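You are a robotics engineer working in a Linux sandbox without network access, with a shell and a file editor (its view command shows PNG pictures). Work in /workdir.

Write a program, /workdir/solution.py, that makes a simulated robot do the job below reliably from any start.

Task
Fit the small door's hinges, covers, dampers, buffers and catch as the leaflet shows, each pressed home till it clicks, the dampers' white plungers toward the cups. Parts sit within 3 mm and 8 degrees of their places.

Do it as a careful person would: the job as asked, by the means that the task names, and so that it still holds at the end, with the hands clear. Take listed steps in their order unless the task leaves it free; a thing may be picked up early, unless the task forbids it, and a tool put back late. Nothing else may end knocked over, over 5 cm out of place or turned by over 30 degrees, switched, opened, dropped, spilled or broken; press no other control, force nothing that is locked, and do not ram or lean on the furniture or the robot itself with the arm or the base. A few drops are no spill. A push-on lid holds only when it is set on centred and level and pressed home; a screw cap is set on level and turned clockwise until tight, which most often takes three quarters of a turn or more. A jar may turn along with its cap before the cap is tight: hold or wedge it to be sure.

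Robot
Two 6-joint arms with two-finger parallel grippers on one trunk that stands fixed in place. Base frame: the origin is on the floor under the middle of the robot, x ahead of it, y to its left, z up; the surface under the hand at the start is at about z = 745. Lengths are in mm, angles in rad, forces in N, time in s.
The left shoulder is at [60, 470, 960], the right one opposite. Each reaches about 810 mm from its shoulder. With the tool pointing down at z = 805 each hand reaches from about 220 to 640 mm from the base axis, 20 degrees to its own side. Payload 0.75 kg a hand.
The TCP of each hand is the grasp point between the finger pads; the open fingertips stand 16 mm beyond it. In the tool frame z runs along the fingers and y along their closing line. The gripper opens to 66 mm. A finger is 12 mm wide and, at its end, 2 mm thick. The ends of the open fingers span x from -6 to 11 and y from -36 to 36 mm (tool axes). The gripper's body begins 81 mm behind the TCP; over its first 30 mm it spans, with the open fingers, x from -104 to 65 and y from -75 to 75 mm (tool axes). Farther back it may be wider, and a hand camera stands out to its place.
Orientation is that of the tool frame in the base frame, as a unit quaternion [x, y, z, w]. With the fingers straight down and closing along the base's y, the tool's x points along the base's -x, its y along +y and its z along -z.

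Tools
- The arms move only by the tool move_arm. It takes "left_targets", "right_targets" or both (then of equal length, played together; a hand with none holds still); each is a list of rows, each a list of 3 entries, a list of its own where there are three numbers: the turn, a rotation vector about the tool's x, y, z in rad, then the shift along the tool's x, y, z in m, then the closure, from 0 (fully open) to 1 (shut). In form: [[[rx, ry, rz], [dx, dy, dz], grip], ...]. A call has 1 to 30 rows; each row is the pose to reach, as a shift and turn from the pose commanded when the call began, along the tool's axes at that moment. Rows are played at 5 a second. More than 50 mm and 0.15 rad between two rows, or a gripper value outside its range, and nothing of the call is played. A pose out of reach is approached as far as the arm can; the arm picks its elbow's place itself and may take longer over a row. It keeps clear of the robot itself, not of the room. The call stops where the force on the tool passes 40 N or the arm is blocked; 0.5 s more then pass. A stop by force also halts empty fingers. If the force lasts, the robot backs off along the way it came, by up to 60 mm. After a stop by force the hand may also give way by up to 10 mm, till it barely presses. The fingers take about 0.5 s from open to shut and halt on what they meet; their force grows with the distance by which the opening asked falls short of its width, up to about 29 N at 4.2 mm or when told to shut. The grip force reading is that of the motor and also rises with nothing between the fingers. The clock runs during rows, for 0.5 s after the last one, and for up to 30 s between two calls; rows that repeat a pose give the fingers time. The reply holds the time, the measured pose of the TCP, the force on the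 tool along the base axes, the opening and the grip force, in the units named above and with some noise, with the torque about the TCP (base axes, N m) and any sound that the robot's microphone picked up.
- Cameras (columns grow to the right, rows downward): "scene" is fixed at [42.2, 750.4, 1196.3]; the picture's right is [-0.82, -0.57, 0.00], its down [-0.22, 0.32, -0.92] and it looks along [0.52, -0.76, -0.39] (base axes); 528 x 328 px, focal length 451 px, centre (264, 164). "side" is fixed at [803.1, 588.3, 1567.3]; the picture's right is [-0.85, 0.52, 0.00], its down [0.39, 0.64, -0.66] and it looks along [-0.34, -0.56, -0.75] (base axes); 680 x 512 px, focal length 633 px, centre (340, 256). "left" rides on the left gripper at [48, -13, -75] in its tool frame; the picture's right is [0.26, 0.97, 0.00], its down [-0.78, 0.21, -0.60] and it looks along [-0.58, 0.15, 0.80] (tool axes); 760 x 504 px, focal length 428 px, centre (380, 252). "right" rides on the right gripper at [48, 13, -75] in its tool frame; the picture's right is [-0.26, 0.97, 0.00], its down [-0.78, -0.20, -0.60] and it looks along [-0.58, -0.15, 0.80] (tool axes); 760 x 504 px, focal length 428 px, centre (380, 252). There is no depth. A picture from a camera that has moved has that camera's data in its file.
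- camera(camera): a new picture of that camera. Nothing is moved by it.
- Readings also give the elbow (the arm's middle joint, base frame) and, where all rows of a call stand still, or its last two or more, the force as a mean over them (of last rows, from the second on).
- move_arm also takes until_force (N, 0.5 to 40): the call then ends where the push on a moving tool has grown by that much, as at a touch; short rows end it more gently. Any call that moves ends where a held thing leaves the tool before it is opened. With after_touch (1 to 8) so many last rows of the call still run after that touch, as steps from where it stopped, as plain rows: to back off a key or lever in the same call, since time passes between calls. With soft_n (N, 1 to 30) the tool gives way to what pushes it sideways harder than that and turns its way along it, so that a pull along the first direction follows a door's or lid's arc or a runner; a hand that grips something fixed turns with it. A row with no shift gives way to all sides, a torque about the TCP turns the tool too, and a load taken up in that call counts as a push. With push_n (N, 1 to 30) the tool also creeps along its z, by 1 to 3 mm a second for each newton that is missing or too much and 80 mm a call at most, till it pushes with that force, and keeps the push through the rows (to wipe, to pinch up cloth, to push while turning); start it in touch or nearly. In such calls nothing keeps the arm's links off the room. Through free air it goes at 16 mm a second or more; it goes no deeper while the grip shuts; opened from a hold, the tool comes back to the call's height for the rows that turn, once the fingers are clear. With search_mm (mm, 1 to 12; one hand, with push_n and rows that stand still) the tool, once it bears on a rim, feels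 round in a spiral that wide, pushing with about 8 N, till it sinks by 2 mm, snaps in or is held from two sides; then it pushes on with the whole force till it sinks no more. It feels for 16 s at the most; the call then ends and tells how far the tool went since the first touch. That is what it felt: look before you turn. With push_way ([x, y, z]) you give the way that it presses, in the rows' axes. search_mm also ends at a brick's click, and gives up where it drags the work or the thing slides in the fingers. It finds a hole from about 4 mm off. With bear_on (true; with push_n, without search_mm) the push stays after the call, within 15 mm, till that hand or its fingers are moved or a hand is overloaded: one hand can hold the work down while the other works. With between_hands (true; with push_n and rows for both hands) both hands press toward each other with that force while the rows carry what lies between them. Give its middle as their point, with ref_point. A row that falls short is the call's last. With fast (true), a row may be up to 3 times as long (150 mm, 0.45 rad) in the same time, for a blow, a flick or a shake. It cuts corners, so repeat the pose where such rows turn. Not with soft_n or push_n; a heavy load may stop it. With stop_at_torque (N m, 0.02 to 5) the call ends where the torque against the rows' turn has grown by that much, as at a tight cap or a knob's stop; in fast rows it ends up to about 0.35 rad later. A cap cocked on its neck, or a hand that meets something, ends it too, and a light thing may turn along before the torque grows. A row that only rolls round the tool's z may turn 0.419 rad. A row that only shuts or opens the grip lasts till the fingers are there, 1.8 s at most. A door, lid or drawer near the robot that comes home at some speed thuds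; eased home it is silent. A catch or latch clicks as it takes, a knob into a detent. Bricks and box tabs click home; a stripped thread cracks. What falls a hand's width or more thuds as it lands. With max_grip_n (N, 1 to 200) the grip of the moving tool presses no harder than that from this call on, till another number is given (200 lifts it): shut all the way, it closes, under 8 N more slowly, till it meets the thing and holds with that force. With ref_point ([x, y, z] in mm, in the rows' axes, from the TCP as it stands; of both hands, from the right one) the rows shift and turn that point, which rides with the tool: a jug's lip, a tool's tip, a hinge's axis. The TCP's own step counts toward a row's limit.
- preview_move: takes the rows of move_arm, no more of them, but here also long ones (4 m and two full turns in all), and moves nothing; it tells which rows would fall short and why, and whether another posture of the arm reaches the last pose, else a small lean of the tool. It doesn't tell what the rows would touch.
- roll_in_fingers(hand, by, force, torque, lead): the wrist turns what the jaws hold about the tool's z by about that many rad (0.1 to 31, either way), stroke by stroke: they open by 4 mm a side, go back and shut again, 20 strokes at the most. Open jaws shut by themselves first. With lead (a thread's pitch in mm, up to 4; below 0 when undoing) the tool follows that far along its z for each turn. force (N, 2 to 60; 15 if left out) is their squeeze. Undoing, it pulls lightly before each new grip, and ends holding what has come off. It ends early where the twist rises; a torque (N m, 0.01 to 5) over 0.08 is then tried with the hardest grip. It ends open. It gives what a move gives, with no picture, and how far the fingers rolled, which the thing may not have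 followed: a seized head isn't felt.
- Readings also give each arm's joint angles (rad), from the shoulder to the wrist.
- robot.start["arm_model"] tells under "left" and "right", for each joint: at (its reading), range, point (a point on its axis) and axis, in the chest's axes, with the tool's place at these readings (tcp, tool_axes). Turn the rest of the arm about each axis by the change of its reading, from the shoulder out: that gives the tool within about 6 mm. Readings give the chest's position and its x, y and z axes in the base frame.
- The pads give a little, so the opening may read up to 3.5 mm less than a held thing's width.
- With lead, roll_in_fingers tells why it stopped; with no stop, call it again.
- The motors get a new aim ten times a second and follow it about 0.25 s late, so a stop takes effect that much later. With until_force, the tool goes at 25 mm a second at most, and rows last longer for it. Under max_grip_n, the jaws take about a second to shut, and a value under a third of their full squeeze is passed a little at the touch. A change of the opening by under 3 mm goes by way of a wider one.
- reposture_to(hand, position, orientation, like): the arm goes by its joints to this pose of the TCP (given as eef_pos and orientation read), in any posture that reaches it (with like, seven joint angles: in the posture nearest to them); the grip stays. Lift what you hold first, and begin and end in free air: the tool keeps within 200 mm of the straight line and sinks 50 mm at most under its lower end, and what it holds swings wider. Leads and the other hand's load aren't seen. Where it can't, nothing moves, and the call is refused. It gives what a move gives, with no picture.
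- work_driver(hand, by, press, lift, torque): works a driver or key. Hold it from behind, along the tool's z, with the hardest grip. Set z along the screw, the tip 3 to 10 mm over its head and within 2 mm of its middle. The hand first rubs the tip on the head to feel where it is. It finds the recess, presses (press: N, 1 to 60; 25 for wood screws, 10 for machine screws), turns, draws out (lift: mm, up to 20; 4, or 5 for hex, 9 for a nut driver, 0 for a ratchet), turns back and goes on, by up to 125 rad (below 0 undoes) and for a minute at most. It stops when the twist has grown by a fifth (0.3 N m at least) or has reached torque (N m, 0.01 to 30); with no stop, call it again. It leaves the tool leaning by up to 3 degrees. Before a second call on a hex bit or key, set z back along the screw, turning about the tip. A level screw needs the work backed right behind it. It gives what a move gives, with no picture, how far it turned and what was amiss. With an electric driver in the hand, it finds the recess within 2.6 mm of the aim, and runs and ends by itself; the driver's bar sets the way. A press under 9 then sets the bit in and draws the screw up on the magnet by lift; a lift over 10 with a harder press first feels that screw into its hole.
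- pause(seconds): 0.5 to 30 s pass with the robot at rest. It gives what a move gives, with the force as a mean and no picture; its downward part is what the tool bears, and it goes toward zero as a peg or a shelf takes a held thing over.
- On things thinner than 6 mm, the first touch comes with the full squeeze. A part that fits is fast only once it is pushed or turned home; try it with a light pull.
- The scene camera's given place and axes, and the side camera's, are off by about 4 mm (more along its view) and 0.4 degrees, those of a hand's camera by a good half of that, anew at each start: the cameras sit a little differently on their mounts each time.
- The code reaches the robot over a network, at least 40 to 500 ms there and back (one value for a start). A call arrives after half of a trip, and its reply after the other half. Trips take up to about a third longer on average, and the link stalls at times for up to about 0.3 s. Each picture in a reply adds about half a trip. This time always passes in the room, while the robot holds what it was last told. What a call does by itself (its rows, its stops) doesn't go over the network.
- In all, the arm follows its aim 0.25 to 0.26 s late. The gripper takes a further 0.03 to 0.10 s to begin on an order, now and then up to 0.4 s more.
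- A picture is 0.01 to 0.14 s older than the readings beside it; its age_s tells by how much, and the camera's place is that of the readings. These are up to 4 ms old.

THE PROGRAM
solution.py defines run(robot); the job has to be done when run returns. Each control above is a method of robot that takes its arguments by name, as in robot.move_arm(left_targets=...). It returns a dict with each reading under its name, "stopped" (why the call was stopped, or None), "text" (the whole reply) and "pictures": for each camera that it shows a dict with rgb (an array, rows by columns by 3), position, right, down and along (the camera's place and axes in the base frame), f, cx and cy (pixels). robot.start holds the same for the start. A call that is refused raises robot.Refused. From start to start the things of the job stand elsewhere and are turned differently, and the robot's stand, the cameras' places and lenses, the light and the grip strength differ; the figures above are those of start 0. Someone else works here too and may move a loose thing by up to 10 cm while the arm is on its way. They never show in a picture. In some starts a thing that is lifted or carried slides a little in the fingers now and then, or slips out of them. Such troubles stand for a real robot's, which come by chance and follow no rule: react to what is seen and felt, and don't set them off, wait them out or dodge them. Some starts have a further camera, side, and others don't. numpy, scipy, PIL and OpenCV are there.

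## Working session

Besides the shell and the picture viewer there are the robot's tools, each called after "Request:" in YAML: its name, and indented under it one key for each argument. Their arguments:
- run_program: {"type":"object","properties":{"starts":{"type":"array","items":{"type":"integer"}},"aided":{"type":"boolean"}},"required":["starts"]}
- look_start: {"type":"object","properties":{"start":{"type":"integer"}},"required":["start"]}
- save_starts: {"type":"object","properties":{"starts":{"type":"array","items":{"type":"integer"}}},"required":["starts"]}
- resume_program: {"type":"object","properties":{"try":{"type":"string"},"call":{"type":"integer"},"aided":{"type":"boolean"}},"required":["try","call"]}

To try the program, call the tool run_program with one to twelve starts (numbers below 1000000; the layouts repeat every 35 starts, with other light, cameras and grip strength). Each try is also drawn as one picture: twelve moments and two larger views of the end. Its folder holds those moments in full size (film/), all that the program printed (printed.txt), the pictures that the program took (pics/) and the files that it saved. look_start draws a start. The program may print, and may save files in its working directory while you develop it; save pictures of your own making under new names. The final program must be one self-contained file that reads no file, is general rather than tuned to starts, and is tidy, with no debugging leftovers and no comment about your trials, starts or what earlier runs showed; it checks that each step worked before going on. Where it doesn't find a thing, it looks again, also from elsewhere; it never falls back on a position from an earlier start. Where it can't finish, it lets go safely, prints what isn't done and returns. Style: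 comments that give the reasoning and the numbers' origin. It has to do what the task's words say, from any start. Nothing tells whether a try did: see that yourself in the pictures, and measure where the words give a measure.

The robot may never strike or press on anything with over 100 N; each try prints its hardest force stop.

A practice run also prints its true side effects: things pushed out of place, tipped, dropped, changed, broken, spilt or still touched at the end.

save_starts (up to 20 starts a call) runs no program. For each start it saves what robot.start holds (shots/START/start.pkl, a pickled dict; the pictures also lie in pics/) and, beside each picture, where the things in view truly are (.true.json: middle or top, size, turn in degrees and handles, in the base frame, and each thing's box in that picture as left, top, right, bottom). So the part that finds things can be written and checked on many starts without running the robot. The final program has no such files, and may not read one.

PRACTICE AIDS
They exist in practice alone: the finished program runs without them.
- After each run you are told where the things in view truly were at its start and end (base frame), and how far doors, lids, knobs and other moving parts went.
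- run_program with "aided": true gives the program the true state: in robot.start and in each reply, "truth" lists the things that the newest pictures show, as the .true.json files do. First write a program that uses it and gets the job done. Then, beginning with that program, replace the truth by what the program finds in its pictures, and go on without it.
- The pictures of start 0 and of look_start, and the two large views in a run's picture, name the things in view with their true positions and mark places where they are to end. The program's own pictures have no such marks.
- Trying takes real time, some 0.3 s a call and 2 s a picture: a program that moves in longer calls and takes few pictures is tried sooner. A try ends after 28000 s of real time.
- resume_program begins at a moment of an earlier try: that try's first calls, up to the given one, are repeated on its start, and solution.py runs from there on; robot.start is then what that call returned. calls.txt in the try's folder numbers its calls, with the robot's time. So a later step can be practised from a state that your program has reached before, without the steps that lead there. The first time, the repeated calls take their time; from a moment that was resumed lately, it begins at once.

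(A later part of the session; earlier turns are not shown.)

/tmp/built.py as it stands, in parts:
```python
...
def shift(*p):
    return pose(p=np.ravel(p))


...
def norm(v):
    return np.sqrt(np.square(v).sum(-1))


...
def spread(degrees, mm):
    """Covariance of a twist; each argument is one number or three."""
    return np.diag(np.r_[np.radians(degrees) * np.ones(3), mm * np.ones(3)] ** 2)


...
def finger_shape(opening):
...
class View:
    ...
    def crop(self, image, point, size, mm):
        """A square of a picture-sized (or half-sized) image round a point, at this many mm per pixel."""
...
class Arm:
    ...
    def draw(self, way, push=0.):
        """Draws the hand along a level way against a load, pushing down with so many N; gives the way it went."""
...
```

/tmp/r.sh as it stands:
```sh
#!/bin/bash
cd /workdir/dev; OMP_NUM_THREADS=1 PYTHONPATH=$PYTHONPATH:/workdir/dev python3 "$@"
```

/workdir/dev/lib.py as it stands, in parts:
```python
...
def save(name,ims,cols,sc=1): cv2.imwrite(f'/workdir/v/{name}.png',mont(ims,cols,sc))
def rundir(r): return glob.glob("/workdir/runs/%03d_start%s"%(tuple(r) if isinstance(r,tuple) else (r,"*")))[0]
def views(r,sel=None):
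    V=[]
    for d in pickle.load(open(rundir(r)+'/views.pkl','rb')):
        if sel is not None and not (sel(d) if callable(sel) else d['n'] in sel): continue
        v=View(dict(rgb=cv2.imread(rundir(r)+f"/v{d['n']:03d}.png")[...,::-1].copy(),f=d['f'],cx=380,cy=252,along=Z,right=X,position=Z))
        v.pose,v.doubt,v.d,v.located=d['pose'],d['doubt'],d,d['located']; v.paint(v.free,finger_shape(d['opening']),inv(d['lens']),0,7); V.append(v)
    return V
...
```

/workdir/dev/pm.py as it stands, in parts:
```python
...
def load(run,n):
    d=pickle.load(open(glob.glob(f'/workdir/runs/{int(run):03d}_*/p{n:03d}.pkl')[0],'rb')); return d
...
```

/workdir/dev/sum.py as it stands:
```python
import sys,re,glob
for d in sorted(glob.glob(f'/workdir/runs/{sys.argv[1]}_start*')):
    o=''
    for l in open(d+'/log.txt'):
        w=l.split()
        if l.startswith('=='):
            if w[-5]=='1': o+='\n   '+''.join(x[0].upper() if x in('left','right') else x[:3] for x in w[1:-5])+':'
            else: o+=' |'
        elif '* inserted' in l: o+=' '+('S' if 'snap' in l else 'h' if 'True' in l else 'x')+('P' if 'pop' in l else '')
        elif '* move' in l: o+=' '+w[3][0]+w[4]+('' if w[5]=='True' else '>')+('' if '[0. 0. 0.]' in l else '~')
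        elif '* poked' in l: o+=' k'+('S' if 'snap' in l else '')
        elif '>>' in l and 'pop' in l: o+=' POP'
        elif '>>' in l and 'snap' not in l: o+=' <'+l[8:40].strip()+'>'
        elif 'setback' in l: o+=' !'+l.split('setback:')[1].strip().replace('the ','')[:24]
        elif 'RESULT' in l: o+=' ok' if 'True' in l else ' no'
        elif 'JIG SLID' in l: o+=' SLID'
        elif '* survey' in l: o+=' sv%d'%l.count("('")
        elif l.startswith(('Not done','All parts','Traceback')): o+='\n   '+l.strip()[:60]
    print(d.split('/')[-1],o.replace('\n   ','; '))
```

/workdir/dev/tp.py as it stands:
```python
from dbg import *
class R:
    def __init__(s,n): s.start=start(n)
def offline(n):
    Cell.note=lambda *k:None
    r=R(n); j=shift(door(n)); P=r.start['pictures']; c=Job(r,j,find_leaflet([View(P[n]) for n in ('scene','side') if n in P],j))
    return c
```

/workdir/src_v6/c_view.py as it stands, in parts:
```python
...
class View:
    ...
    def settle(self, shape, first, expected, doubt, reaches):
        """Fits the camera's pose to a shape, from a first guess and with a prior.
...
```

```bash
cd /workdir; python3 dev/sum.py 026
```

```text
026_start105 ; Lhin: sv9 l2.3 S ok; Rhin: r2.4 S ok; Lcov: l4.9 S ok; Rcov: r1.0 h S ok; Ldam: l0.9 S ok; Rdam: | r10.1> | r0.2 S ok; Lbuf: l5.4 S ok; Rbuf: !buffer is not where it w | sv9 !no way to take buffer | !no way to take buffer | !no way to take buffer | !no way to take buffer | !no way to take buffer | !no way to take buffer | !no way to take buffer | !no way to take buffer | !no way to take buffer | !no way to take buffer | !no way to take buffer | !no way to take buffer | !no way to take buffer | !no way to take buffer | !no way to take buffer | !no way to take buffer | !no way to take buffer | !no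 way to take buffer | !no way to take buffer | !no way to take buffer | !no way to take buffer | !no way to take buffer | !no way to take buffer; Not done: the right buffer, the catch. |
026_start35 ; Lhin: sv9 l2.1 S ok; Rhin: r2.4 h no | r0.7 S ok; Lcov: l4.8 !fingers missed cover | l5.3 !fingers missed cover | l6.8 !fingers missed cover | l7.4 !fingers missed cover | l8.8 !fingers missed cover | l9.3 !fingers missed cover | r9.7> | l3.1 !fingers missed cover | l3.2 !fingers missed cover | l5.0 !fingers missed cover | l5.2 !fingers missed cover | l7.0 !fingers missed cover | l7.2 !fingers missed cover | l8.9 !fingers missed cover | l9.2 !fingers missed cover | r10.3> | l3.8 !fingers missed cover | l5.8 !fingers missed cover | l7.8 !fingers missed cover | l9.8 !fingers missed cover | r10.7> | l3.2 !fingers missed cover | l5.2 !fingers missed cover | l7.2 !fingers missed cover; Not done: the left cover, the right cover, the left damper,  |
026_start84 ; Lhin: sv9 l1.3 S ok; Rhin: r9.9> | r0.5 S ok; Lcov: l1.3 S ok; Rcov: r0.6 S ok; Ldam: l0.5 S POP !damper is not where it w | sv9 k no | !no way to take damper | !damper is not where it w | sv9 !hinge is not where it wa | sv9 !hinge is not where it wa | sv9 !hinge is not where it wa | sv9 !hinge is not where it wa | sv9 !no way to take hinge | !no way to take hinge | !no way to take hinge | !no way to take hinge | !no way to take hinge | !no way to take hinge | !no way to take hinge | !hinge is not where it wa | sv8 sv9 !hinge is not where it wa | sv8 sv8 !no hinge is in sight | sv9 !no way to take hinge | !no way to take hinge | !no way to take hinge | !no way to take hinge | !no way to take hinge | !no way to take hinge; Not done: the left hinge, the left cover, the left damper, t |
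026_start85 ; Lhin: sv9 l0.6 x S ok; Rhin: !hinge is not where it wa | sv9 r12.1~ !hinge does not sit squar | r1.3 S ok; Lcov: l0.8 S ok; Rcov: r0.7 S ok; Ldam: l0.6 S ok; Rdam: r11.0> | r0.3 S ok; Lbuf: l1.9 h no | kS ok; Rbuf: r1.7 S ok; cat: r5.1 h no | kS ok; All parts are home. |
026_start86 ; Lhin: sv9 l0.4 S ok; Rhin: r0.5 x S ok; Lcov: l0.8 S ok; Rcov: r0.7 S ok; Ldam: l0.2 S ok; Rdam: r19.0> | r10.8> | r0.2 S ok; Lbuf: l2.1 S ok; Rbuf: r1.7 S ok; cat: r4.9 h <right hand out of reach, approac> !arm fell short | kS ok; All parts are home. |
026_start87 ; Lhin: sv9 l0.5 S ok; Rhin: r8.8> | r0.4 S ok; Lcov: l1.0 S ok; Rcov: r1.0 S ok; Ldam: l0.5 S ok; Rdam: r22.0> | r9.0> | r0.2 S ok; Lbuf: l2.3 h no | kS ok; Rbuf: r1.7 S ok; cat: r10.0> | r3.8 S ok; All parts are home. |
026_start88 ; Lhin: sv9 l1.3 S ok; Rhin: l10.9> | l3.2 S ok; Lcov: l0.7 S ok; Rcov: r1.7 S ok; Ldam: l0.6 S ok; Rdam: r9.3> | r0.5 S ok; Lbuf: l1.1 h no | kS ok; Rbuf: r3.2 h no | kS ok; cat: !no way to take catch | !no way to take catch | !no way to take catch | !no way to take catch | !no way to take catch | !no way to take catch | !no way to take catch | !no way to take catch | !no way to take catch | !no way to take catch | !no way to take catch | !no way to take catch | !no way to take catch | !no way to take catch | !no way to take catch | !no way to take catch | !no way to take catch | !no way to take catch | !no way to take catch | !no way to take catch | !no way to take catch | !no way to take catch | !no way to take catch | !no way to take catch; Not done: the catch. |
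026_start89 ; Lhin: sv9 l1.1 S ok; Rhin: r6.9> | r9.6> | r0.6 S ok; Lcov: l0.6 S ok; Rcov: r0.9 S ok; Ldam: l0.2 S ok; Rdam: r0.6 S ok; Lbuf: l1.4 x h no | kS ok; Rbuf: r2.3 h no | kS ok; cat: l8.0 h no | kS ok; All parts are home. |
026_start91 ; Lhin: sv9 l6.4> | l1.7 x x S ok; Rhin: l8.8> | r0.9 x h no | r0.6 S ok; Lcov: l1.0 S ok; Rcov: r0.7 S ok; Ldam: l0.2 !damper has moved | !damper is not where it w | sv9 l0.2 S ok; Rdam: r0.8 S ok; Lbuf: l10.2> | l4.0 h no | kS ok; Rbuf: r2.0 h no | kS ok; cat: r5.1 S ok; All parts are home. |
026_start92 ; Lhin: sv9 l4.4 S ok; Rhin: r8.7> | r0.5 S ok; Lcov: r1.3 S ok; Rcov: l8.2> | r0.6 S ok; Ldam: r0.6 S POP no | k ok | k ok | kS ok; Rdam: l8.2> | r0.9 S ok; Lbuf: l14.5> <stopped in row 9 (left hand): th> !stopped in row 9 (left h | sv9 l4.8 S POP no | kS ok; Rbuf: r14.2> | r4.0 S POP no | kS ok; cat: r2.1 x S ok; All parts are home. |
026_start93 ; Lhin: sv9 l1.4 S ok; Rhin: r0.7 S ok; Lcov: l1.1 S ok; Rcov: r0.9 S ok; Ldam: l0.5 S ok; Rdam: r1.1 S ok; Lbuf: l2.1 x S ok; Rbuf: r1.6 S ok; cat: r5.0 !catch has moved | !catch is not where it wa | sv9 r5.0 h no | kS ok; All parts are home. |
026_start94 ; Lhin: sv9 l0.9 S ok; Rhin: r0.8 S ok; Lcov: l1.7 S ok; Rcov: r2.3 S ok; Ldam: l0.2 S ok; Rdam: !damper is not where it w | sv9 r19.7> | r11.1> | r0.5 S ok; Lbuf: l2.6 h no | kS ok; Rbuf: r3.6 S ok; cat: SLID SLID r12.3> | l4.6 x h no | kS ok; All parts are home. |
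```

```bash
cd /workdir; sed -n '/left cover 1 /,/left cover 3 /p' runs/026_start35/log.txt | grep -v "slid?" | cut -c1-170 | head -50;  sed -n '/left cover 8 /,/left cover 9 /p' runs/026_start35/log.txt | grep -v "slid?" | cut -c1-170 | head -30; grep "closed .* 16.8" runs/026_start35/log.txt | tr '\n' ' '
```

```text
== left cover 1 calls 175 cpu 40
 * room [ 0.26 -0.05]
  look 41 left cover 1 left 340 0.89 res [ 0.02 -0.03 -0.01] [-0.15  0.19 -0.22]
  look 42 left cover 1 left 74 0.85 res [-0.04 -0.03 -0.02] [-0.16  0.14 -0.12]
  look 43 left cover 1 left 118 0.93 res [-0.01 -0.02  0.  ] [-0.03  0.06  0.06]
 * located cover 0.83 [76. 91. 96.] [0.3 5.5] [ 16.81 244.98  -9.81] deg [-0.   0.6 -0.1]
 * move cover left 4.8 True 820 skew [0. 0. 0.] leans 30.0 30.0
  look 44 left cover 1 left 168 0.9 res [-0.   -0.02 -0.04] [ 0.02 -0.03 -0.03]
 * last look [ 77.  90.  92. 135.] [104.  99. 114. 184.] [-0.09  0.03 -0.07] deg [0.2 1.1 0.3]
     low 31.0 [ 1.24 -1.25] [0.3 1.4 0.5] F [ 0.9 -1.   0.8] u [0 0 0 0 0 0]
     low 29.8 [ 0.66 -0.28] [ 0.5  0.9 -0. ] F [0.  0.7 1.4] u [ 1 22  6 -2  3 -2]
     low 21.8 [-0.58  0.72] [ 0.1  0.  -0.7] F [-2.5 -0.4  1.1] u [-3 22 -6  2 -3 -2]
     low 13.8 [-0.56  1.43] [-0.1  0.2 -0.6] F [ 0.9 -0.4  1.4] u [-3 22  6 -2 -3  2]
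     low 9.3 [-0.72  1.44] [-0.1  0.3 -0.2] F [1.2 0.6 1.7] u [-3 22  6 -2 -3  2]
     low 3.2 [-2.47  0.82] [-0.  -0.3 -0.3] F [-3.8  1.6  0. ] u [-3 22  6 -2 -3  2]
     low 4.0 [ 2.19 -1.06] [ 0.5  1.  -0.4] F [ 3.2 -0.9  1.1] u [ 3 22 -6 -2 -3  2]
     low 3.2 [-0.76  0.28] [ 0.1 -0.1 -0.8] F [-4.   0.5  0. ] u [ 2 22 -6  2  3 -2]
     low 3.1 [ 1.44 -0.05] [ 0.2  1.  -0.3] F [ 3.7 -1.9  0.5] u [ 3 22  6 -2 -3  2]
     low 8.0 [ 1.62 -0.77] [ 0.4  0.7 -0.1] F [-7.6  1.9  1.1] u [ 2 22 -6 -2  3 -2]
     low 3.1 [-0.96  0.28] [ 0.1 -0.  -0.2] F [-4.5  1.3  0.1] u [-2 22  6  1  1 -2]
     low -0.4 [-0.19  0.39] [ 0.1  0.1 -0.3] F [ 2.5 -0.5 -0.3] u [-2 22  6 -1 -3  2]
     low -1.4 [-0.84  0.13] [-0.   0.1 -0.2] F [-3.   1.6 -0.5] u [ 1 -1 -1 -1  0 -1]
     low 0.7 [ 0.16 -0.58] [ 0.2  0.3 -0.1] F [-3.6  0.1 -0.9] u [ 2  1 -4 -1  3  2]
     low 1.4 [ 0.18 -0.61] [ 0.3  0.4 -0. ] F [ 1.6 -0.5  0.8] u [ 2 21 -6  2  3 -2]
     low 1.0 [1.33 0.14] [-0.   0.4 -0.6] F [ 0.7 -0.1  0.6] u [ 3 22 -5  2 -3 -2]
     low 1.4 [-0.54 -1.18] [ 0.5  0.1 -0.1] F [-1.4 -0.1  0.3] u [ 2 19 -6 -2  3  2]
     low 2.4 [0.62 0.39] [-0.   0.3  0.1] F [-6.2  1.4  0.1] u [ 2 17 -6  2  3  2]
     low 2.7 [ 2.06 -0.15] [ 0.1  0.7 -0.2] F [ 2.6 -1.3  0.5] u [-2 22  6  0 -3 -2]
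     low 2.2 [ 0.22 -0.49] [ 0.2  0.1 -0.3] F [1.2 0.5 1.1] u [-2 20  6  1  3 -2]
     low 1.9 [-0.65 -0.69] [ 0.2 -0.1 -0.3] F [-6.   1.7  0.1] u [-2 22  3  2 -3  2]
     low 1.5 [-0.15 -0.29] [-0.   0.2 -0.2] F [2.4 0.2 0.3] u [ 3 22  1  2 -3  2]
     low 1.9 [-0.06 -0.86] [ 0.2  0.2 -0.2] F [-6.9  2.6  1. ] u [ 3 22 -3  0 -3  2]
     low 2.1 [ 0.24 -1.03] [ 0.3  0.2 -0.2] F [-7.2  1.7 -0.2] u [ 3 22  0  2 -3  1]
     low 1.7 [0.65 0.11] [ 0.2  0.3 -0. ] F [-2.8 -0.1  0.8] u [ 1 22  0  2 -3  2]
     low 0.2 [1.72 0.09] [ 0.1  0.6 -0.3] F [ 3.5 -0.9  1.2] u [-1 22 -2  1 -3 -2]
     low -0.2 [-0.08  0.4 ] [ 0.1  0.1 -0.4] F [-3.4  0.7  0.7] u [-2 22 -6 -2  3 -2]
 * closed 0.0 16.8
setback: the fingers missed the cover
== left cover 2 calls 210 cpu 42
 * room [ 0.25 -0.05]
  look 45 left cover 2 left 119 0.92 res [-0.03 -0.01  0.01] [0.03 0.19 0.07]
  look 46 left cover 2 left 82 0.85 res [-0.04 -0.06 -0.02] [-0.24  0.08  0.01]
  look 47 left cover 2 left 354 0.88 res [ 0.   -0.06 -0.  ] [ 0.04  0.22 -0.09]
 * located cover 0.82 [95. 81. 86.] [0.1 1.1] [ 16.84 245.02  -9.83] deg [ 0.1  0.6 -0. ]
 * move cover left 5.3 True 816 skew [0. 0. 0.] leans 30.0 30.0
  look 48 left cover 2 left 188 0.89 res [-0.   -0.02 -0.01] [-0.2   0.18 -0.04]
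 * last look [ 94.  81.  85. 104.] [113.  90. 114. 125.] [ 0.02  0.   -0.05] deg [-0.   0.5  0. ]
     low 27.8 [-0.39  0.68] [-0.   0.2 -0. ] F [ 4.  -0.5 -0.4] u [-2  0  0  0  0  0]
     low 27.1 [1.19 0.36] [-0.   0.4 -0.3] F [-0.8  0.6  1.8] u [-2 22  6 -2 -3  2]
     low 23.3 [1.46 0.59] [-0.   0.5 -0.5] F [1.2 0.1 0.6] u [-2 22  6 -2 -3  2]
== left cover 8 calls 404 cpu 59
 * room [ 0.25 -0.06]
  look 70 left cover 8 left 10 0.44 res [0. 0. 0.] [0. 0. 0.]
  look 71 left cover 8 left 144 0.83 res [ 0.09 -0.   -0.03] [-0.06 -0.34  0.03]
  look 72 left cover 8 left 82 0.89 res [ 0.05  0.03 -0.02] [ 0.04 -0.06  0.03]
 * located cover 0.84 [ 77.  88. 102.] [0.8 0.9] [-214.34    0.89  -29.16] deg [ 0.   0.5 -0.3]
 * move cover left 3.1 True 836 skew [0. 0. 0.] leans 20.0 20.0
  look 73 left cover 8 left 1 0.53 res [0. 0. 0.] [0. 0. 0.]
 * last look [ 79.  88. 101. 150.] [107.  98. 118. 157.] [-0.16 -0.    0.34] deg [-0.   0.9 -0. ]
     low 29.6 [ 0.66 -1.38] [0.1 1.1 0.4] F [ 1.1 -1.5  0.7] u [0 0 0 0 0 0]
     low 26.3 [-0.46 -1.1 ] [0.2 0.7 0.1] F [ 0.7 -2.2  1.6] u [ 2 22  6 -3 -3  2]
     low 21.4 [ 0.25 -0.31] [ 0.4  0.3 -0.6] F [ 1.3 -0.8  1.7] u [ 2 22  6 -3 -3 -2]
     low 14.1 [-0.48  1.09] [-0.   0.  -0.5] F [0.4 0.2 0.9] u [ 2 22  6 -3 -3  2]
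     low 7.0 [-0.76  2.05] [-0.3 -0.1 -0.4] F [-1.7  0.9  0.5] u [ 2 22  6 -3 -3  2]
     low 6.3 [ 1.01 -0.55] [0.3 0.5 0. ] F [-3.8  4.3  1. ] u [-2 22 -3 -3 -3  2]
     low 6.8 [ 1.66 -3.18] [ 0.9  0.5 -0.2] F [0.2 1.1 1.6] u [-2 22 -6 -3 -3 -2]
     low 3.3 [-1.23  0.79] [ 0.1 -0.2 -0.2] F [-0.5  0.5  1.3] u [ 2 22  6  3  3 -2]
     low 1.2 [-0.68  1.5 ] [-0.2 -0.2  0.1] F [-4.   4.5  1.3] u [ 1 22 -6 -3  3  2]
     low 1.5 [ 0.96 -0.06] [0.1 0.1 0.1] F [-1.7  1.9  1.1] u [-2 20 -6 -2 -3 -1]
     low 1.6 [ 1.43 -0.53] [0.3 0.3 0.1] F [-0.3  1.7 -0.4] u [-2 22 -6 -3 -3 -2]
     low 1.5 [ 1.43 -0.53] [0.3 0.3 0.1] F [-0.4  1.1  0.7] u [-2 22 -6  2  3 -2]
     low 1.0 [0.12 0.38] [0.1 0.1 0.1] F [-2.1  3.   0.5] u [-2 22 -6  3  3 -2]
     low 1.0 [ 0.59 -0.29] [0.2 0.2 0.1] F [-0.4  1.3  0.4] u [-2 22 -6 -2 -3 -2]
     low 0.9 [ 0.3  -0.65] [ 0.2  0.  -0.5] F [-1.7  2.5  1.1] u [-2 22 -4 -3 -3 -2]
     low 0.3 [ 0.44 -0.76] [ 0.2  0.3 -0.1] F [-1.6  1.7  0.8] u [ 2 22 -4 -3 -1  2]
 * closed 0.0 16.8
setback: the fingers missed the cover
== left cover 9 calls 432 cpu 61
 * closed 0.0 16.8  * closed 0.0 16.8  * closed 0.0 16.8  * closed 0.0 16.8  * closed 0.0 16.8  * closed 0.0 16.8  * closed 16.3 16.8  * closed 0.0 16.8  * closed 0.0 16.8  * closed 0.0 16.8  * closed 0.0 16.8  * closed 0.0 16.8  * closed 0.0 16.8  * closed 0.0 16.8  * closed 0.0 16.8  * closed 16.1 16.8  * closed 0.0 16.8  * closed 0.0 16.8  * closed 0.0 16.8  * closed 0.0 16.8  * closed 16.1 16.8  * closed 0.0 16.8  * closed 0.0 16.8  * closed 0.0 16.8 
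```

```bash
cd /workdir; cat > /tmp/t4.py <<'E'
from tp import *
import re
for r in [(26,s) for s in (35,105,84,85,86,87,88,89,91,92,93,94)]+[(23,s) for s in (70,71,72,73,75,76,77)]:
    L=pickle.load(open(rundir(r)+'/views.pkl','rb')); o=str(r)
    txt=open(rundir(r)+'/log.txt').read().split('\n')
    pk={'left':[],'right':[]}
    for l in txt:
        if '* poke ' in l: h=l.split()[2]
        if '* poked' in l: pk[h].append(float(re.findall(r'\[([^\]]*)\]',l)[0].split()[2]))
    for d in L[:2]: o+=f" {d['h'][0]} {d['lens'][:3,3]} f{d['f']:.0f} poked {pk[d['h']]}"
    print(o)
V=views((26,35),[0,44,73,74,75])
ims=[]
for v in V[:4]:
    v.free[:]=1
    im=draw(v,[(finger_shape(v.d['opening']),inv(v.d['lens']))],2); ims.append(im[250:750,300:1300] if v.d['opening']<50 else cv2.resize(im[200:960],(1000,500)))
save('a',ims,2,.8)
E
/tmp/r.sh /tmp/t4.py; grep "\* hold\|firm" runs/026_start35/log.txt | cut -c1-160
```

```text
(26, 35) l [ 46.77 -10.34 -83.  ] f428 poked [] r [ 44.36  13.12 -73.26] f428 poked []
(26, 105) l [ 47.48 -12.17 -76.41] f428 poked [] r [ 49.85  14.95 -77.11] f428 poked []
(26, 84) l [ 47.14 -10.85 -76.91] f428 poked [1.08] r [ 43.96  13.36 -75.42] f428 poked []
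(26, 85) l [ 48.93 -11.26 -76.53] f428 poked [0.96] r [ 49.46  12.9  -78.53] f428 poked [-0.49]
(26, 86) l [ 47.53 -11.01 -71.03] f428 poked [] r [ 49.72  16.52 -77.27] f428 poked [-0.23]
(26, 87) l [ 47.48 -10.81 -78.09] f428 poked [0.91] r [ 46.72  12.67 -73.74] f428 poked []
(26, 88) l [ 51.02 -11.63 -74.88] f428 poked [0.82] r [ 47.87  13.51 -76.47] f428 poked [-0.72]
(26, 89) l [ 49.02 -11.21 -79.77] f428 poked [0.48, -0.89] r [ 47.67  14.37 -75.8 ] f428 poked [-0.5]
(26, 91) l [ 47.53 -12.79 -75.19] f428 poked [-0.46] r [ 47.56  12.78 -74.31] f428 poked [0.27]
(26, 92) l [ 46.15 -14.05 -73.77] f428 poked [0.65] r [ 46.17  13.93 -73.13] f428 poked [1.41, 0.01, -0.78, 0.43]
(26, 93) l [ 46.71 -11.08 -74.11] f428 poked [] r [ 49.04  13.47 -76.94] f428 poked [-1.18]
(26, 94) l [ 48.52 -10.69 -74.46] f428 poked [0.76, 0.47] r [ 46.99  11.93 -78.23] f428 poked []
(23, 70) l [ 48.16 -11.42 -73.6 ] f428 poked [] r [ 46.48  12.19 -73.98] f428 poked [-0.49]
(23, 71) l [ 49.04 -14.25 -74.71] f428 poked [] r [ 47.08  12.67 -78.05] f428 poked [0.11, -1.07]
(23, 72) l [ 49.18 -10.7  -74.79] f428 poked [0.39] r [ 50.52  13.27 -77.89] f428 poked [-0.38]
(23, 73) l [ 49.02 -11.9  -74.57] f428 poked [0.63] r [ 47.67  11.63 -73.39] f428 poked [0.73, -0.67, 0.45]
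(23, 75) l [ 46.21 -13.24 -72.94] f428 poked [-0.69] r [ 48.12  13.87 -78.12] f428 poked [-0.54]
(23, 76) l [ 46.97 -13.58 -74.21] f428 poked [] r [ 49.35  13.29 -76.18] f428 poked [-0.56]
(23, 77) l [ 46.14 -13.09 -73.12] f428 poked [0.11] r [ 46.26  13.13 -74.94] f428 poked [-0.71]
 * hold hinge [0.72 0.72] [113. 128.] [ 0.74  1.21 -0.1 ] deg [ 0.1  0.7 -1.2] [0.15 0.23 0.2 ] 17.3
 * firm [0.24 0.58] [0.43 0.01 0.62] deg [ 0.  -0.3 -0.1]
 * hold hinge [0.51 0.67] [185. 109.] [-1.2   0.16 -2.53] deg [0.4 3.1 0.5] [0.09 0.33 0.22] 17.3
 * firm [0.43 0.39] [-0.37  0.26 -1.22] deg [0.7 1.2 0. ]
 * hold hinge [0.67 0.73] [138. 103.] [ 0.2  -1.16 -0.25] deg [-1.3  0.9 -1.1] [0.13 0.22 0.2 ] 17.3
 * firm [0.62 0.75] [ 0.01 -0.57  0.01] deg [-0.4  0.8 -0.6]
 * hold cover [0.93] [119.] [-0.02  0.87  0.99] deg [-0.5  2.  -0. ] [0.29 0.54 0.43] 16.1
 * firm [0.9] [-0.01  0.23  0.44] deg [ 0.5  0.6 -0.2]
 * hold cover [0.89] [100.] [0.2  0.73 0.  ] deg [ 0.1 -0.5 -0.1] [0.32 0.39 0.51] 16.1
 * firm [0.75] [ 0.02 -0.14  0.38] deg [ 0.9 -0.1  0.1]
 * hold cover [0.83] [90.] [ 1.71 -1.2   1.92] deg [-1.4 -3.7  3.5] [0.31 0.5  0.41] 15.8
 * firm [0.4] [ 0.4   0.03 -0.16] deg [-0.2 -0.   0.8]
```

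View /workdir/v/a.png

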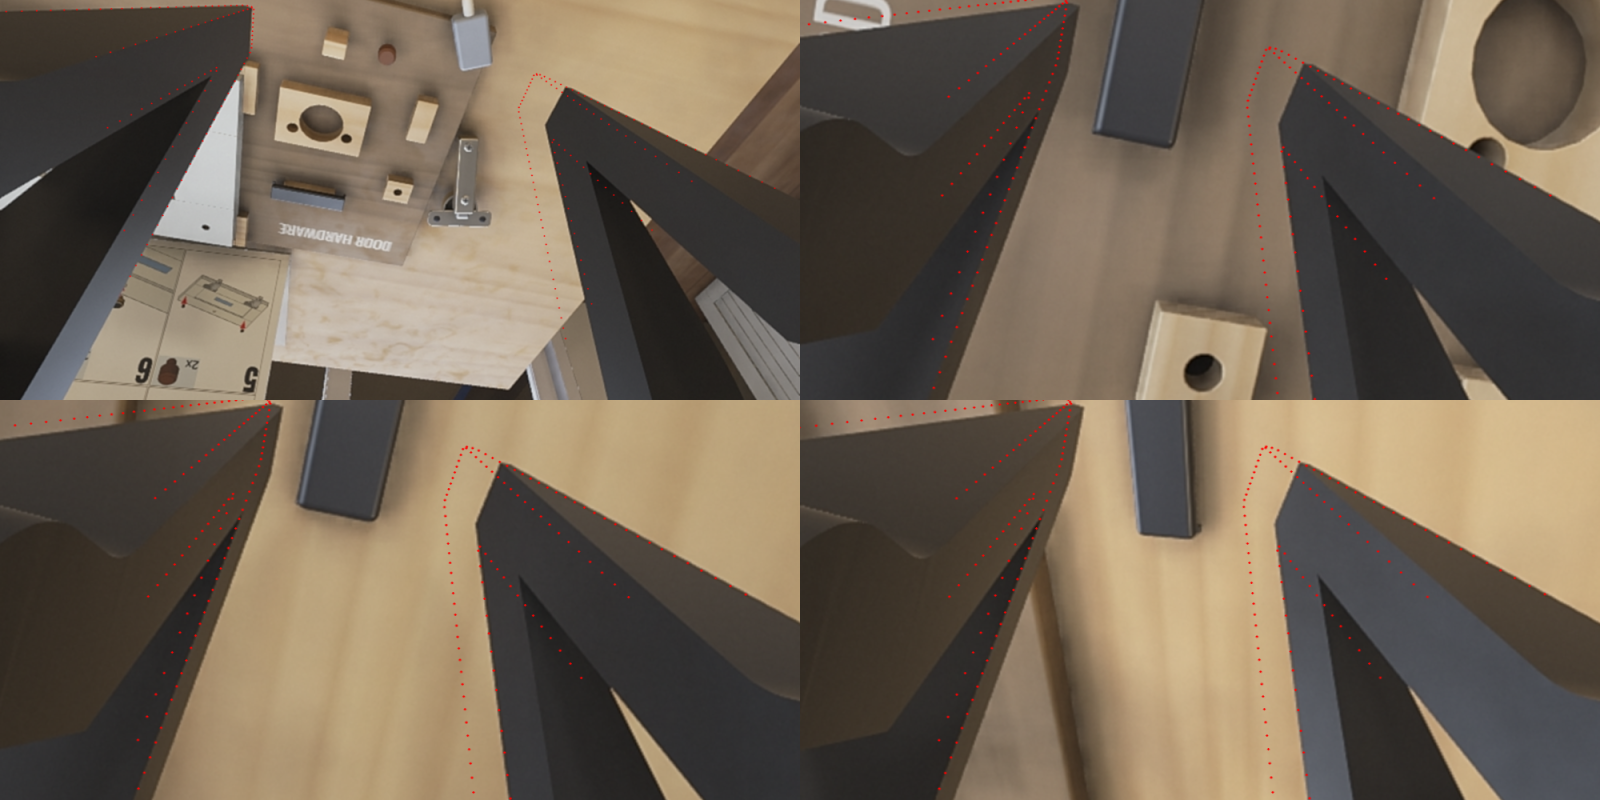

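```bash
cd /workdir; sed -n '/def measure/,/def backdrop/p' src/c_view.py; cat > /tmp/t5.py <<'E'
from tp import *
c=offline(0); M={a.name:a.mount for a in c.arms}
R=[(int(d.split('/')[-1][:3]),int(d.split('start')[-1])) for d in sorted(glob.glob('/workdir/runs/02[0-6]_start*'))]
seen=set(); out=[]
for r in R:
    if r[1] in seen: continue
    seen.add(r[1])
    for v in views(r,[0,1]):
        v.free[:]=1; m=M[v.d['h']]; shape=finger_shape(v.d['opening'])
        fits=[v.settle(shape,shift(o)@m,m,spread(.25,2.5),(15,15,10,6,4,2,2)) for o in itertools.product((-4,0,4),(-4,0,4),(-6,-2,2,6))]
        b=max(fits,key=lambda f:f[0]); old=v.settle(shape,v.d['lens'],m,spread(.25,2.5),(2,2))
        d=(b[2]-v.d['lens'])[:3,3]; n=sum(norm((f[2]-b[2])[:3,3])<.5 for f in fits)
        out.append((b[1],n))
        if norm(d)>.4 or b[1]<.6 or n<6: print(r,v.d['h'],'old',round(old[0]),round(old[1],2),'best',round(b[0]),round(b[1],2),d,(b[2]-m)[:3,3],n,flush=True)
print(len(out),np.percentile(out,[0,5,50,100],0))
E
timeout 550 /tmp/r.sh /tmp/t5.py
```

```text
    def measure(self, shape, T, reach, blockers=()):
        """Linear equations for a twist of the shape in the camera's frame.

        Gives their rows, their right sides (pixels), their weights, and the
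        weight that they would have in all if every edge were found.
        """
        seen, pixel, normal, signed, weight = self.samples(shape, T, blockers)
        if len(seen) == 0:
            return np.zeros((0, 6)), np.zeros(0), np.zeros(0), 0.
        offset, contrast = self.find_edges(pixel, normal, signed, reach)
        rate = np.c_[normal, -(normal * seen[:, :2]).sum(1) / seen[:, 2]] * self.focal / seen[:, 2:]
        return np.c_[np.cross(seen, rate), rate], offset, weight * contrast ** 2 / (contrast ** 2 + 9), weight.sum()

    def glance(self, seen, normal, weight):
        """Rough match of edge samples in many placings at once (placings x samples x 3)."""
        if self.slopes is None:
            grey = cv2.resize(self.image.mean(2), None, fx=.5, fy=.5, interpolation=cv2.INTER_AREA)
            free = cv2.resize(self.free.astype('f4'), grey.shape[::-1]) > .99
            gx, gy = cv2.Scharr(grey, -1, 1, 0) / 32, cv2.Scharr(grey, -1, 0, 1) / 32
            size = np.hypot(gx, gy) + 1e-6
            self.slopes = []
            for way in np.arange(12) * np.pi / 6:
                match = np.maximum((gx * np.cos(way) + gy * np.sin(way)) / size, 0) ** 8 * free / (1 + 36 / size ** 2)
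                match = cv2.GaussianBlur(cv2.dilate(match.astype('f4'), np.ones((3, 3))), (0, 0), 1.5)
                self.slopes.append((match - .7 * cv2.blur(match, (25, 25))) * free)
            self.slopes = np.array(self.slopes)
        pixel = np.clip(self.pixels(seen) / 2 + .25, 0, np.array(self.slopes.shape[:0:-1]) - 1).astype(int)
        way = np.round(np.arctan2(normal[:, 1], normal[:, 0]) * 6 / np.pi).astype(int) % 12
        return self.slopes[way, pixel[..., 1], pixel[..., 0]] @ weight

    def backdrop(self):
(22, 35) left old 86 0.45 best 154 0.79 [-1.42  2.69  6.42] [-5.87  0.43  3.54] 4
(22, 38) right old 158 0.82 best 158 0.82 [-0.01 -0.02 -0.02] [-3.96  0.77  0.55] 5
(24, 10) right old 165 0.86 best 165 0.85 [-0.03 -0.02 -0.03] [ 0.67  2.57 -4.41] 5
(26, 84) right old 162 0.84 best 162 0.84 [0.01 0.06 0.02] [-5.01  0.38  0.05] 4
(26, 86) left old 143 0.73 best 143 0.73 [-0.   -0.02  0.  ] [-1.37  2.37  3.69] 5
108 [[ 0.73  4.  ]
 [ 0.76  6.  ]
 [ 0.81  8.  ]
 [ 0.86 11.  ]]
```

```bash
cd /workdir; sed -n '/right buffer 1 /,/right buffer 3 /p' runs/026_start105/log.txt | grep -v "slid?\|look " | cut -c1-330 | head; sed -n '/== catch 1 /,/catch 2 /p' runs/026_start88/log.txt | grep -v "slid?\|look " | cut -c1-170;  sed -n '/left damper 1 /,/left hinge 5 /p' runs/026_start84/log.txt | grep -v "slid?\|look \|low " | cut -c1-260 | head -50
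```

```text
== right buffer 1 calls 487 cpu 57
 * room [-0.34  0.3 ]
 * located buffer 0.07 [1. 4. 1.] [2.2 4.6] [  86.07 -322.93  -12.7 ] deg [-0.3  3.1 59.6]
setback: the buffer is not where it was
== right buffer 2 calls 492 cpu 58
 * survey [('damper', [-112.0, -110.0, 29.0]), ('damper', [-112.0, 110.0, 29.0]), ('hinge', [-103.0, -110.0, 7.0]), ('hinge', [-102.0, 110.0, 8.0]), ('cover', [-61.0, -110.0, 5.0]), ('cover', [-60.0, 110.0, 4.0]), ('catch', [-64.0, -296.0, -10.0]), ('buffer', [73.0, 155.0, 1.0]), ('buffer', [28.0, -255.0, -12.0])]
 * room [-0.34  0.3 ]
 * located buffer 0.8 [27. 21. 28.] [0.4 4.2] [  27.76 -253.99  -12.07] deg [ 47.3  80.9 -47.1]
setback: no way to take the buffer
== right buffer 3 calls 515 cpu 78
== catch 1 calls 644 cpu 89
 * room [ 0.23 -0.32]
 * located catch 0.57 [4. 6. 8.] [ 12.7 152.1] [ -62.56 -250.09  -11.17] deg [ 41.1  95.6 -31.1]
setback: no way to take the catch
== catch 2 calls 648 cpu 98
== left damper 1 calls 248 cpu 56
 * room [0.48 0.25]
 * located damper 0.77 [74. 68. 96.] [1.  1.2] [-147.14  395.11  -22.59] deg [ 0.3 -0.1 56.3]
 * move damper left 0.5 True 137 skew [0. 0. 0.] leans 10.0 10.0
 * closed 23.4 24.4
 * hold damper [0.77 0.84] [114.  39.] [0.5  0.05 0.27] deg [-0.2  0.3  0.5] [0.16 0.17 0.21] 23.4
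 * firm [0.76 0.84] [0.47 0.05 0.26] deg [-0.1  0.3  0.5]
     prs 1.5 sank 0.89 F [-1.6  1.   3.3] at [-118.73  110.58   27.25] 23.4
   >> ['heard: snap']
     prs 2.0 sank 0.89 F [ 0.1 -2.   4.3] at [-118.6   110.26   26.37] 23.4
 * inserted damper 0 True {'snap'} [-0.6   0.26  0.07] deg [-0.1  0.   0. ]
   >> ['heard: pop']
 * not seated? 0.33 [-0.94 -0.03 -0.72] deg [3.  1.6 2.1]
 * located damper 0.51 [46. 51. 51.] [ 14.7 174.9] [-119.98  110.98   25.63] deg [  1.2 174.9  -0.6]
setback: the damper is not where it was
== left hinge 2 calls 306 cpu 61
 * survey [('damper', [-160.0, -387.0, -19.0]), ('hinge', [-103.0, 110.0, 7.0]), ('hinge', [-103.0, -110.0, 8.0]), ('cover', [-61.0, -110.0, 5.0]), ('cover', [-60.0, 110.0, 4.0]), ('catch', [-83.0, -481.0, -22.0]), ('buffer', [72.0, -350.0, -10.0]), ('buffer',
 * poke left 18.0 [ 8.6  0.  15. ] [-62.5  110.51   6.98]
     prs 1.5 sank 0.80 F [ 0.5 -0.1  3.6] at [-56.81 108.57  10.36] 0.0
     prs 2.0 sank 0.30 F [ 2.  -1.2  5. ] at [-56.9  108.68  10.06] 0.0
     prs 3.5 sank 0.16 F [-0.2  0.8  7.3] at [-56.88 108.73   9.91] 0.0
     prs 5.0 sank 0.10 F [0.1 0.7 9.4] at [-56.88 108.63   9.81] 0.0
     prs 6.5 sank 0.27 F [ 0.1  0.7 15.8] at [-56.46 108.7    9.54] 0.0
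     prs 8.0 sank 0.00 F [-1.9  2.3 17. ] at [-56.46 108.7    9.63] 0.0
     prs 9.5 sank 0.03 F [-0.9  2.1 17.8] at [-56.42 108.63   9.62] 0.0
     prs 11.0 sank 0.00 F [-1.6  2.  16.8] at [-56.49 108.73   9.61] 0.0
     prs 12.5 sank 0.18 F [-0.5  0.9 24.5] at [-56.36 108.5    9.43] 0.0
 * poked set() [ 1.47 -0.87  1.08] [-0.49, 0.93, 24.48]
 * not seated? 0.39 [-0.37 -0.2  -0.28] deg [-2.2 -0.9  0.9]
 * located hinge 0.4 [58. 99. 50.] [ 3.1 13.3] [-70.25 112.04   3.8 ] deg [  5.  -11.8   1. ]
 * RESULT hinge False set() [0.38 0.49 0.31] [2.25 2.04 3.6 ] deg [  5.  -11.8   1. ]
== left hinge 3 calls 352 cpu 77
 * room [0.43 0.2 ]
 * located damper 0.64 [ 0. 17.  0.] [ 1.6 10.3] [-103.31  129.9   -29.81] deg [ 22.4 -15.8 -87.7]
setback: no way to take the damper
== left hinge 4 calls 356 cpu 79
 * room [0.43 0.2 ]
 * located damper 0.22 [0. 1. 0.] [1.5 3.2] [-102.45  129.7   -31.13] deg [ 19.  -14.8 -87.6]
setback: the damper is not where it was
== left hinge 5 calls 360 cpu 80
```

```bash
cd /workdir; sed -n '/left damper 1 /,/left hinge 2 /p' runs/026_start84/log.txt | grep "look \|heard" | cut -c1-60; sed -n '/== catch 1 /,/catch 2 /p' runs/026_start88/log.txt | grep "look "| cut -c1-60; grep survey runs/026_start88/log.txt;  sed -n '/right buffer 2 /,/right buffer 3 /p' runs/026_start105/log.txt | grep "look " | tail -3 | cut -c1-60
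```

```text
  look 51 left damper 1 left 166 0.83 res [-0.05 -0.01  0.01
  look 52 left damper 1 left 113 0.92 res [-0.01  0.02 -0.02
  look 53 left damper 1 left 3 0.55 res [0. 0. 0.] [0. 0. 0.
  look 54 left damper 1 left 0 0.09 res [0. 0. 0.] [0. 0. 0.
 * last look [ 74.  69.  95. 134.] [ 87. 102. 122. 152.] [-0
  look 55 left damper 1 left 180 0.85 res [ 0.04  0.03 -0.11
  look 56 left damper 1 right 187 0.86 res [ 0.03 -0.06 -0.0
   >> ['heard: snap']
   >> ['heard: pop']
  look 57 left damper 1 left 198 0.78 res [-0.04 -0.   -0.16
  look 58 left damper 1 right 189 0.86 res [ 0.01 -0.05 -0.0
  look 59 left damper 1 left 221 0.75 res [ 0.08 -0.02 -0.06
  look 60 left damper 1 left 333 0.89 res [-0.06  0.02  0.05
  look 61 left damper 1 left 229 0.85 res [-0.03  0.08  0.11
  look 96 catch 1 right 287 0.89 res [-0.01  0.04 -0.01] [ 0
  look 97 catch 1 right 289 0.91 res [ 0.01  0.03 -0.03] [ 0
  look 98 catch 1 right 189 0.86 res [0.02 0.02 0.  ] [ 0.02
 * survey [('damper', [92.0, -348.0, -9.0]), ('damper', [81.0, 330.0, -8.0]), ('hinge', [-195.0, -208.0, -17.0]), ('hinge', [-204.0, 139.0, -16.0]), ('cover', [16.0, 245.0, -8.0]), ('cover', [17.0, -245.0, -8.0]), ('catch', [-51.0, -251.0, -16.0]), ('buffer', [40.0, 407.0, -23.0]), ('buffer', [-67.0, -302.0, -10.0])]
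  look 98 right buffer 2 right 174 0.91 res [ 0.03  0.01 -0.
  look 99 right buffer 2 right 149 0.93 res [-0.01  0.01  0.
  look 100 right buffer 2 right 380 0.84 res [-0.01  0.    0
```

```bash
cd /workdir; cat > /tmp/t6.py <<'E'
from tp import *
def cr(v,p,mm=.3,n=400): return np.clip(v.crop(v.rgb.astype('f4'),np.array(p,float),n,mm)[0],0,255).astype('u1')[...,::-1]
ims=[cr(v,[-100,110,15]) for v in views((26,84),[56,58,59,61])]+[cr(v,[-55,-250,-12]) for v in views((26,88),[96,97,98])]+[cr(v,[28,-254,-12],.2) for v in views((26,105),[100])]
save('a',ims,4)
E
/tmp/r.sh /tmp/t6.py
```

```text
(no output)
```

View /workdir/v/a.png

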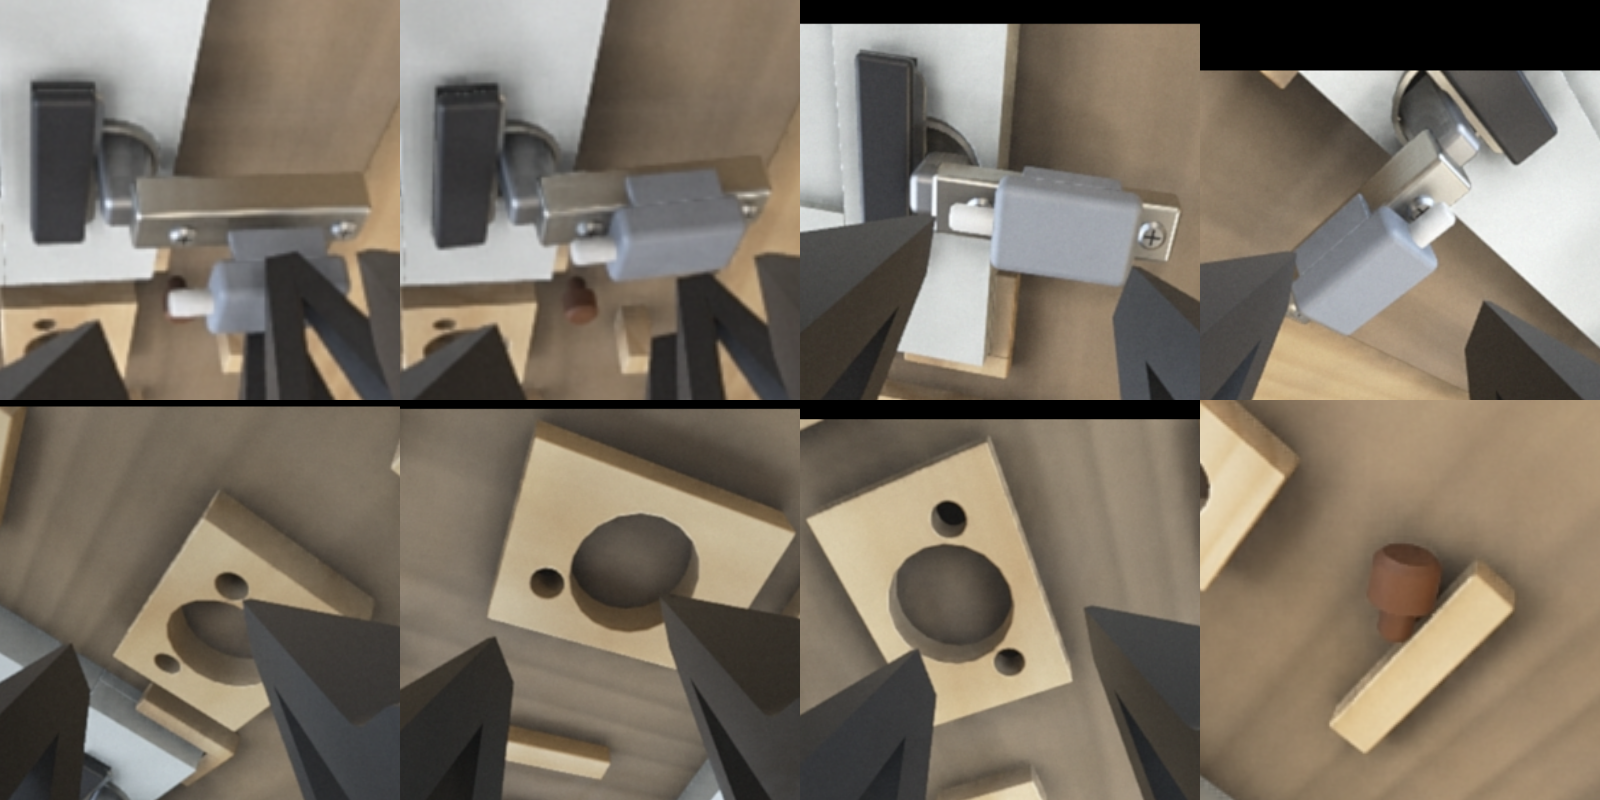

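```bash
cd /workdir; ls runs/026_start84 | grep -v "^v[0-9]"; sed -n '345,352p' runs/026_start84/calls.txt | cut -c1-250; grep -c pop runs/026_start84/calls.txt;  grep -n pop runs/026_start84/calls.txt | cut -c1-200
```

```text
calls.txt
film
film.png
follow.pkl
log.txt
pics
printed.txt
solution.py
steps.pkl
views.pkl
345 523.0 s move_arm
346 523.9 s move_arm
347 524.8 s move_arm
348 525.7 s move_arm
349 526.6 s move_arm
350 527.5 s move_arm
351 528.4 s move_arm
352 529.7 s move_arm
0
```

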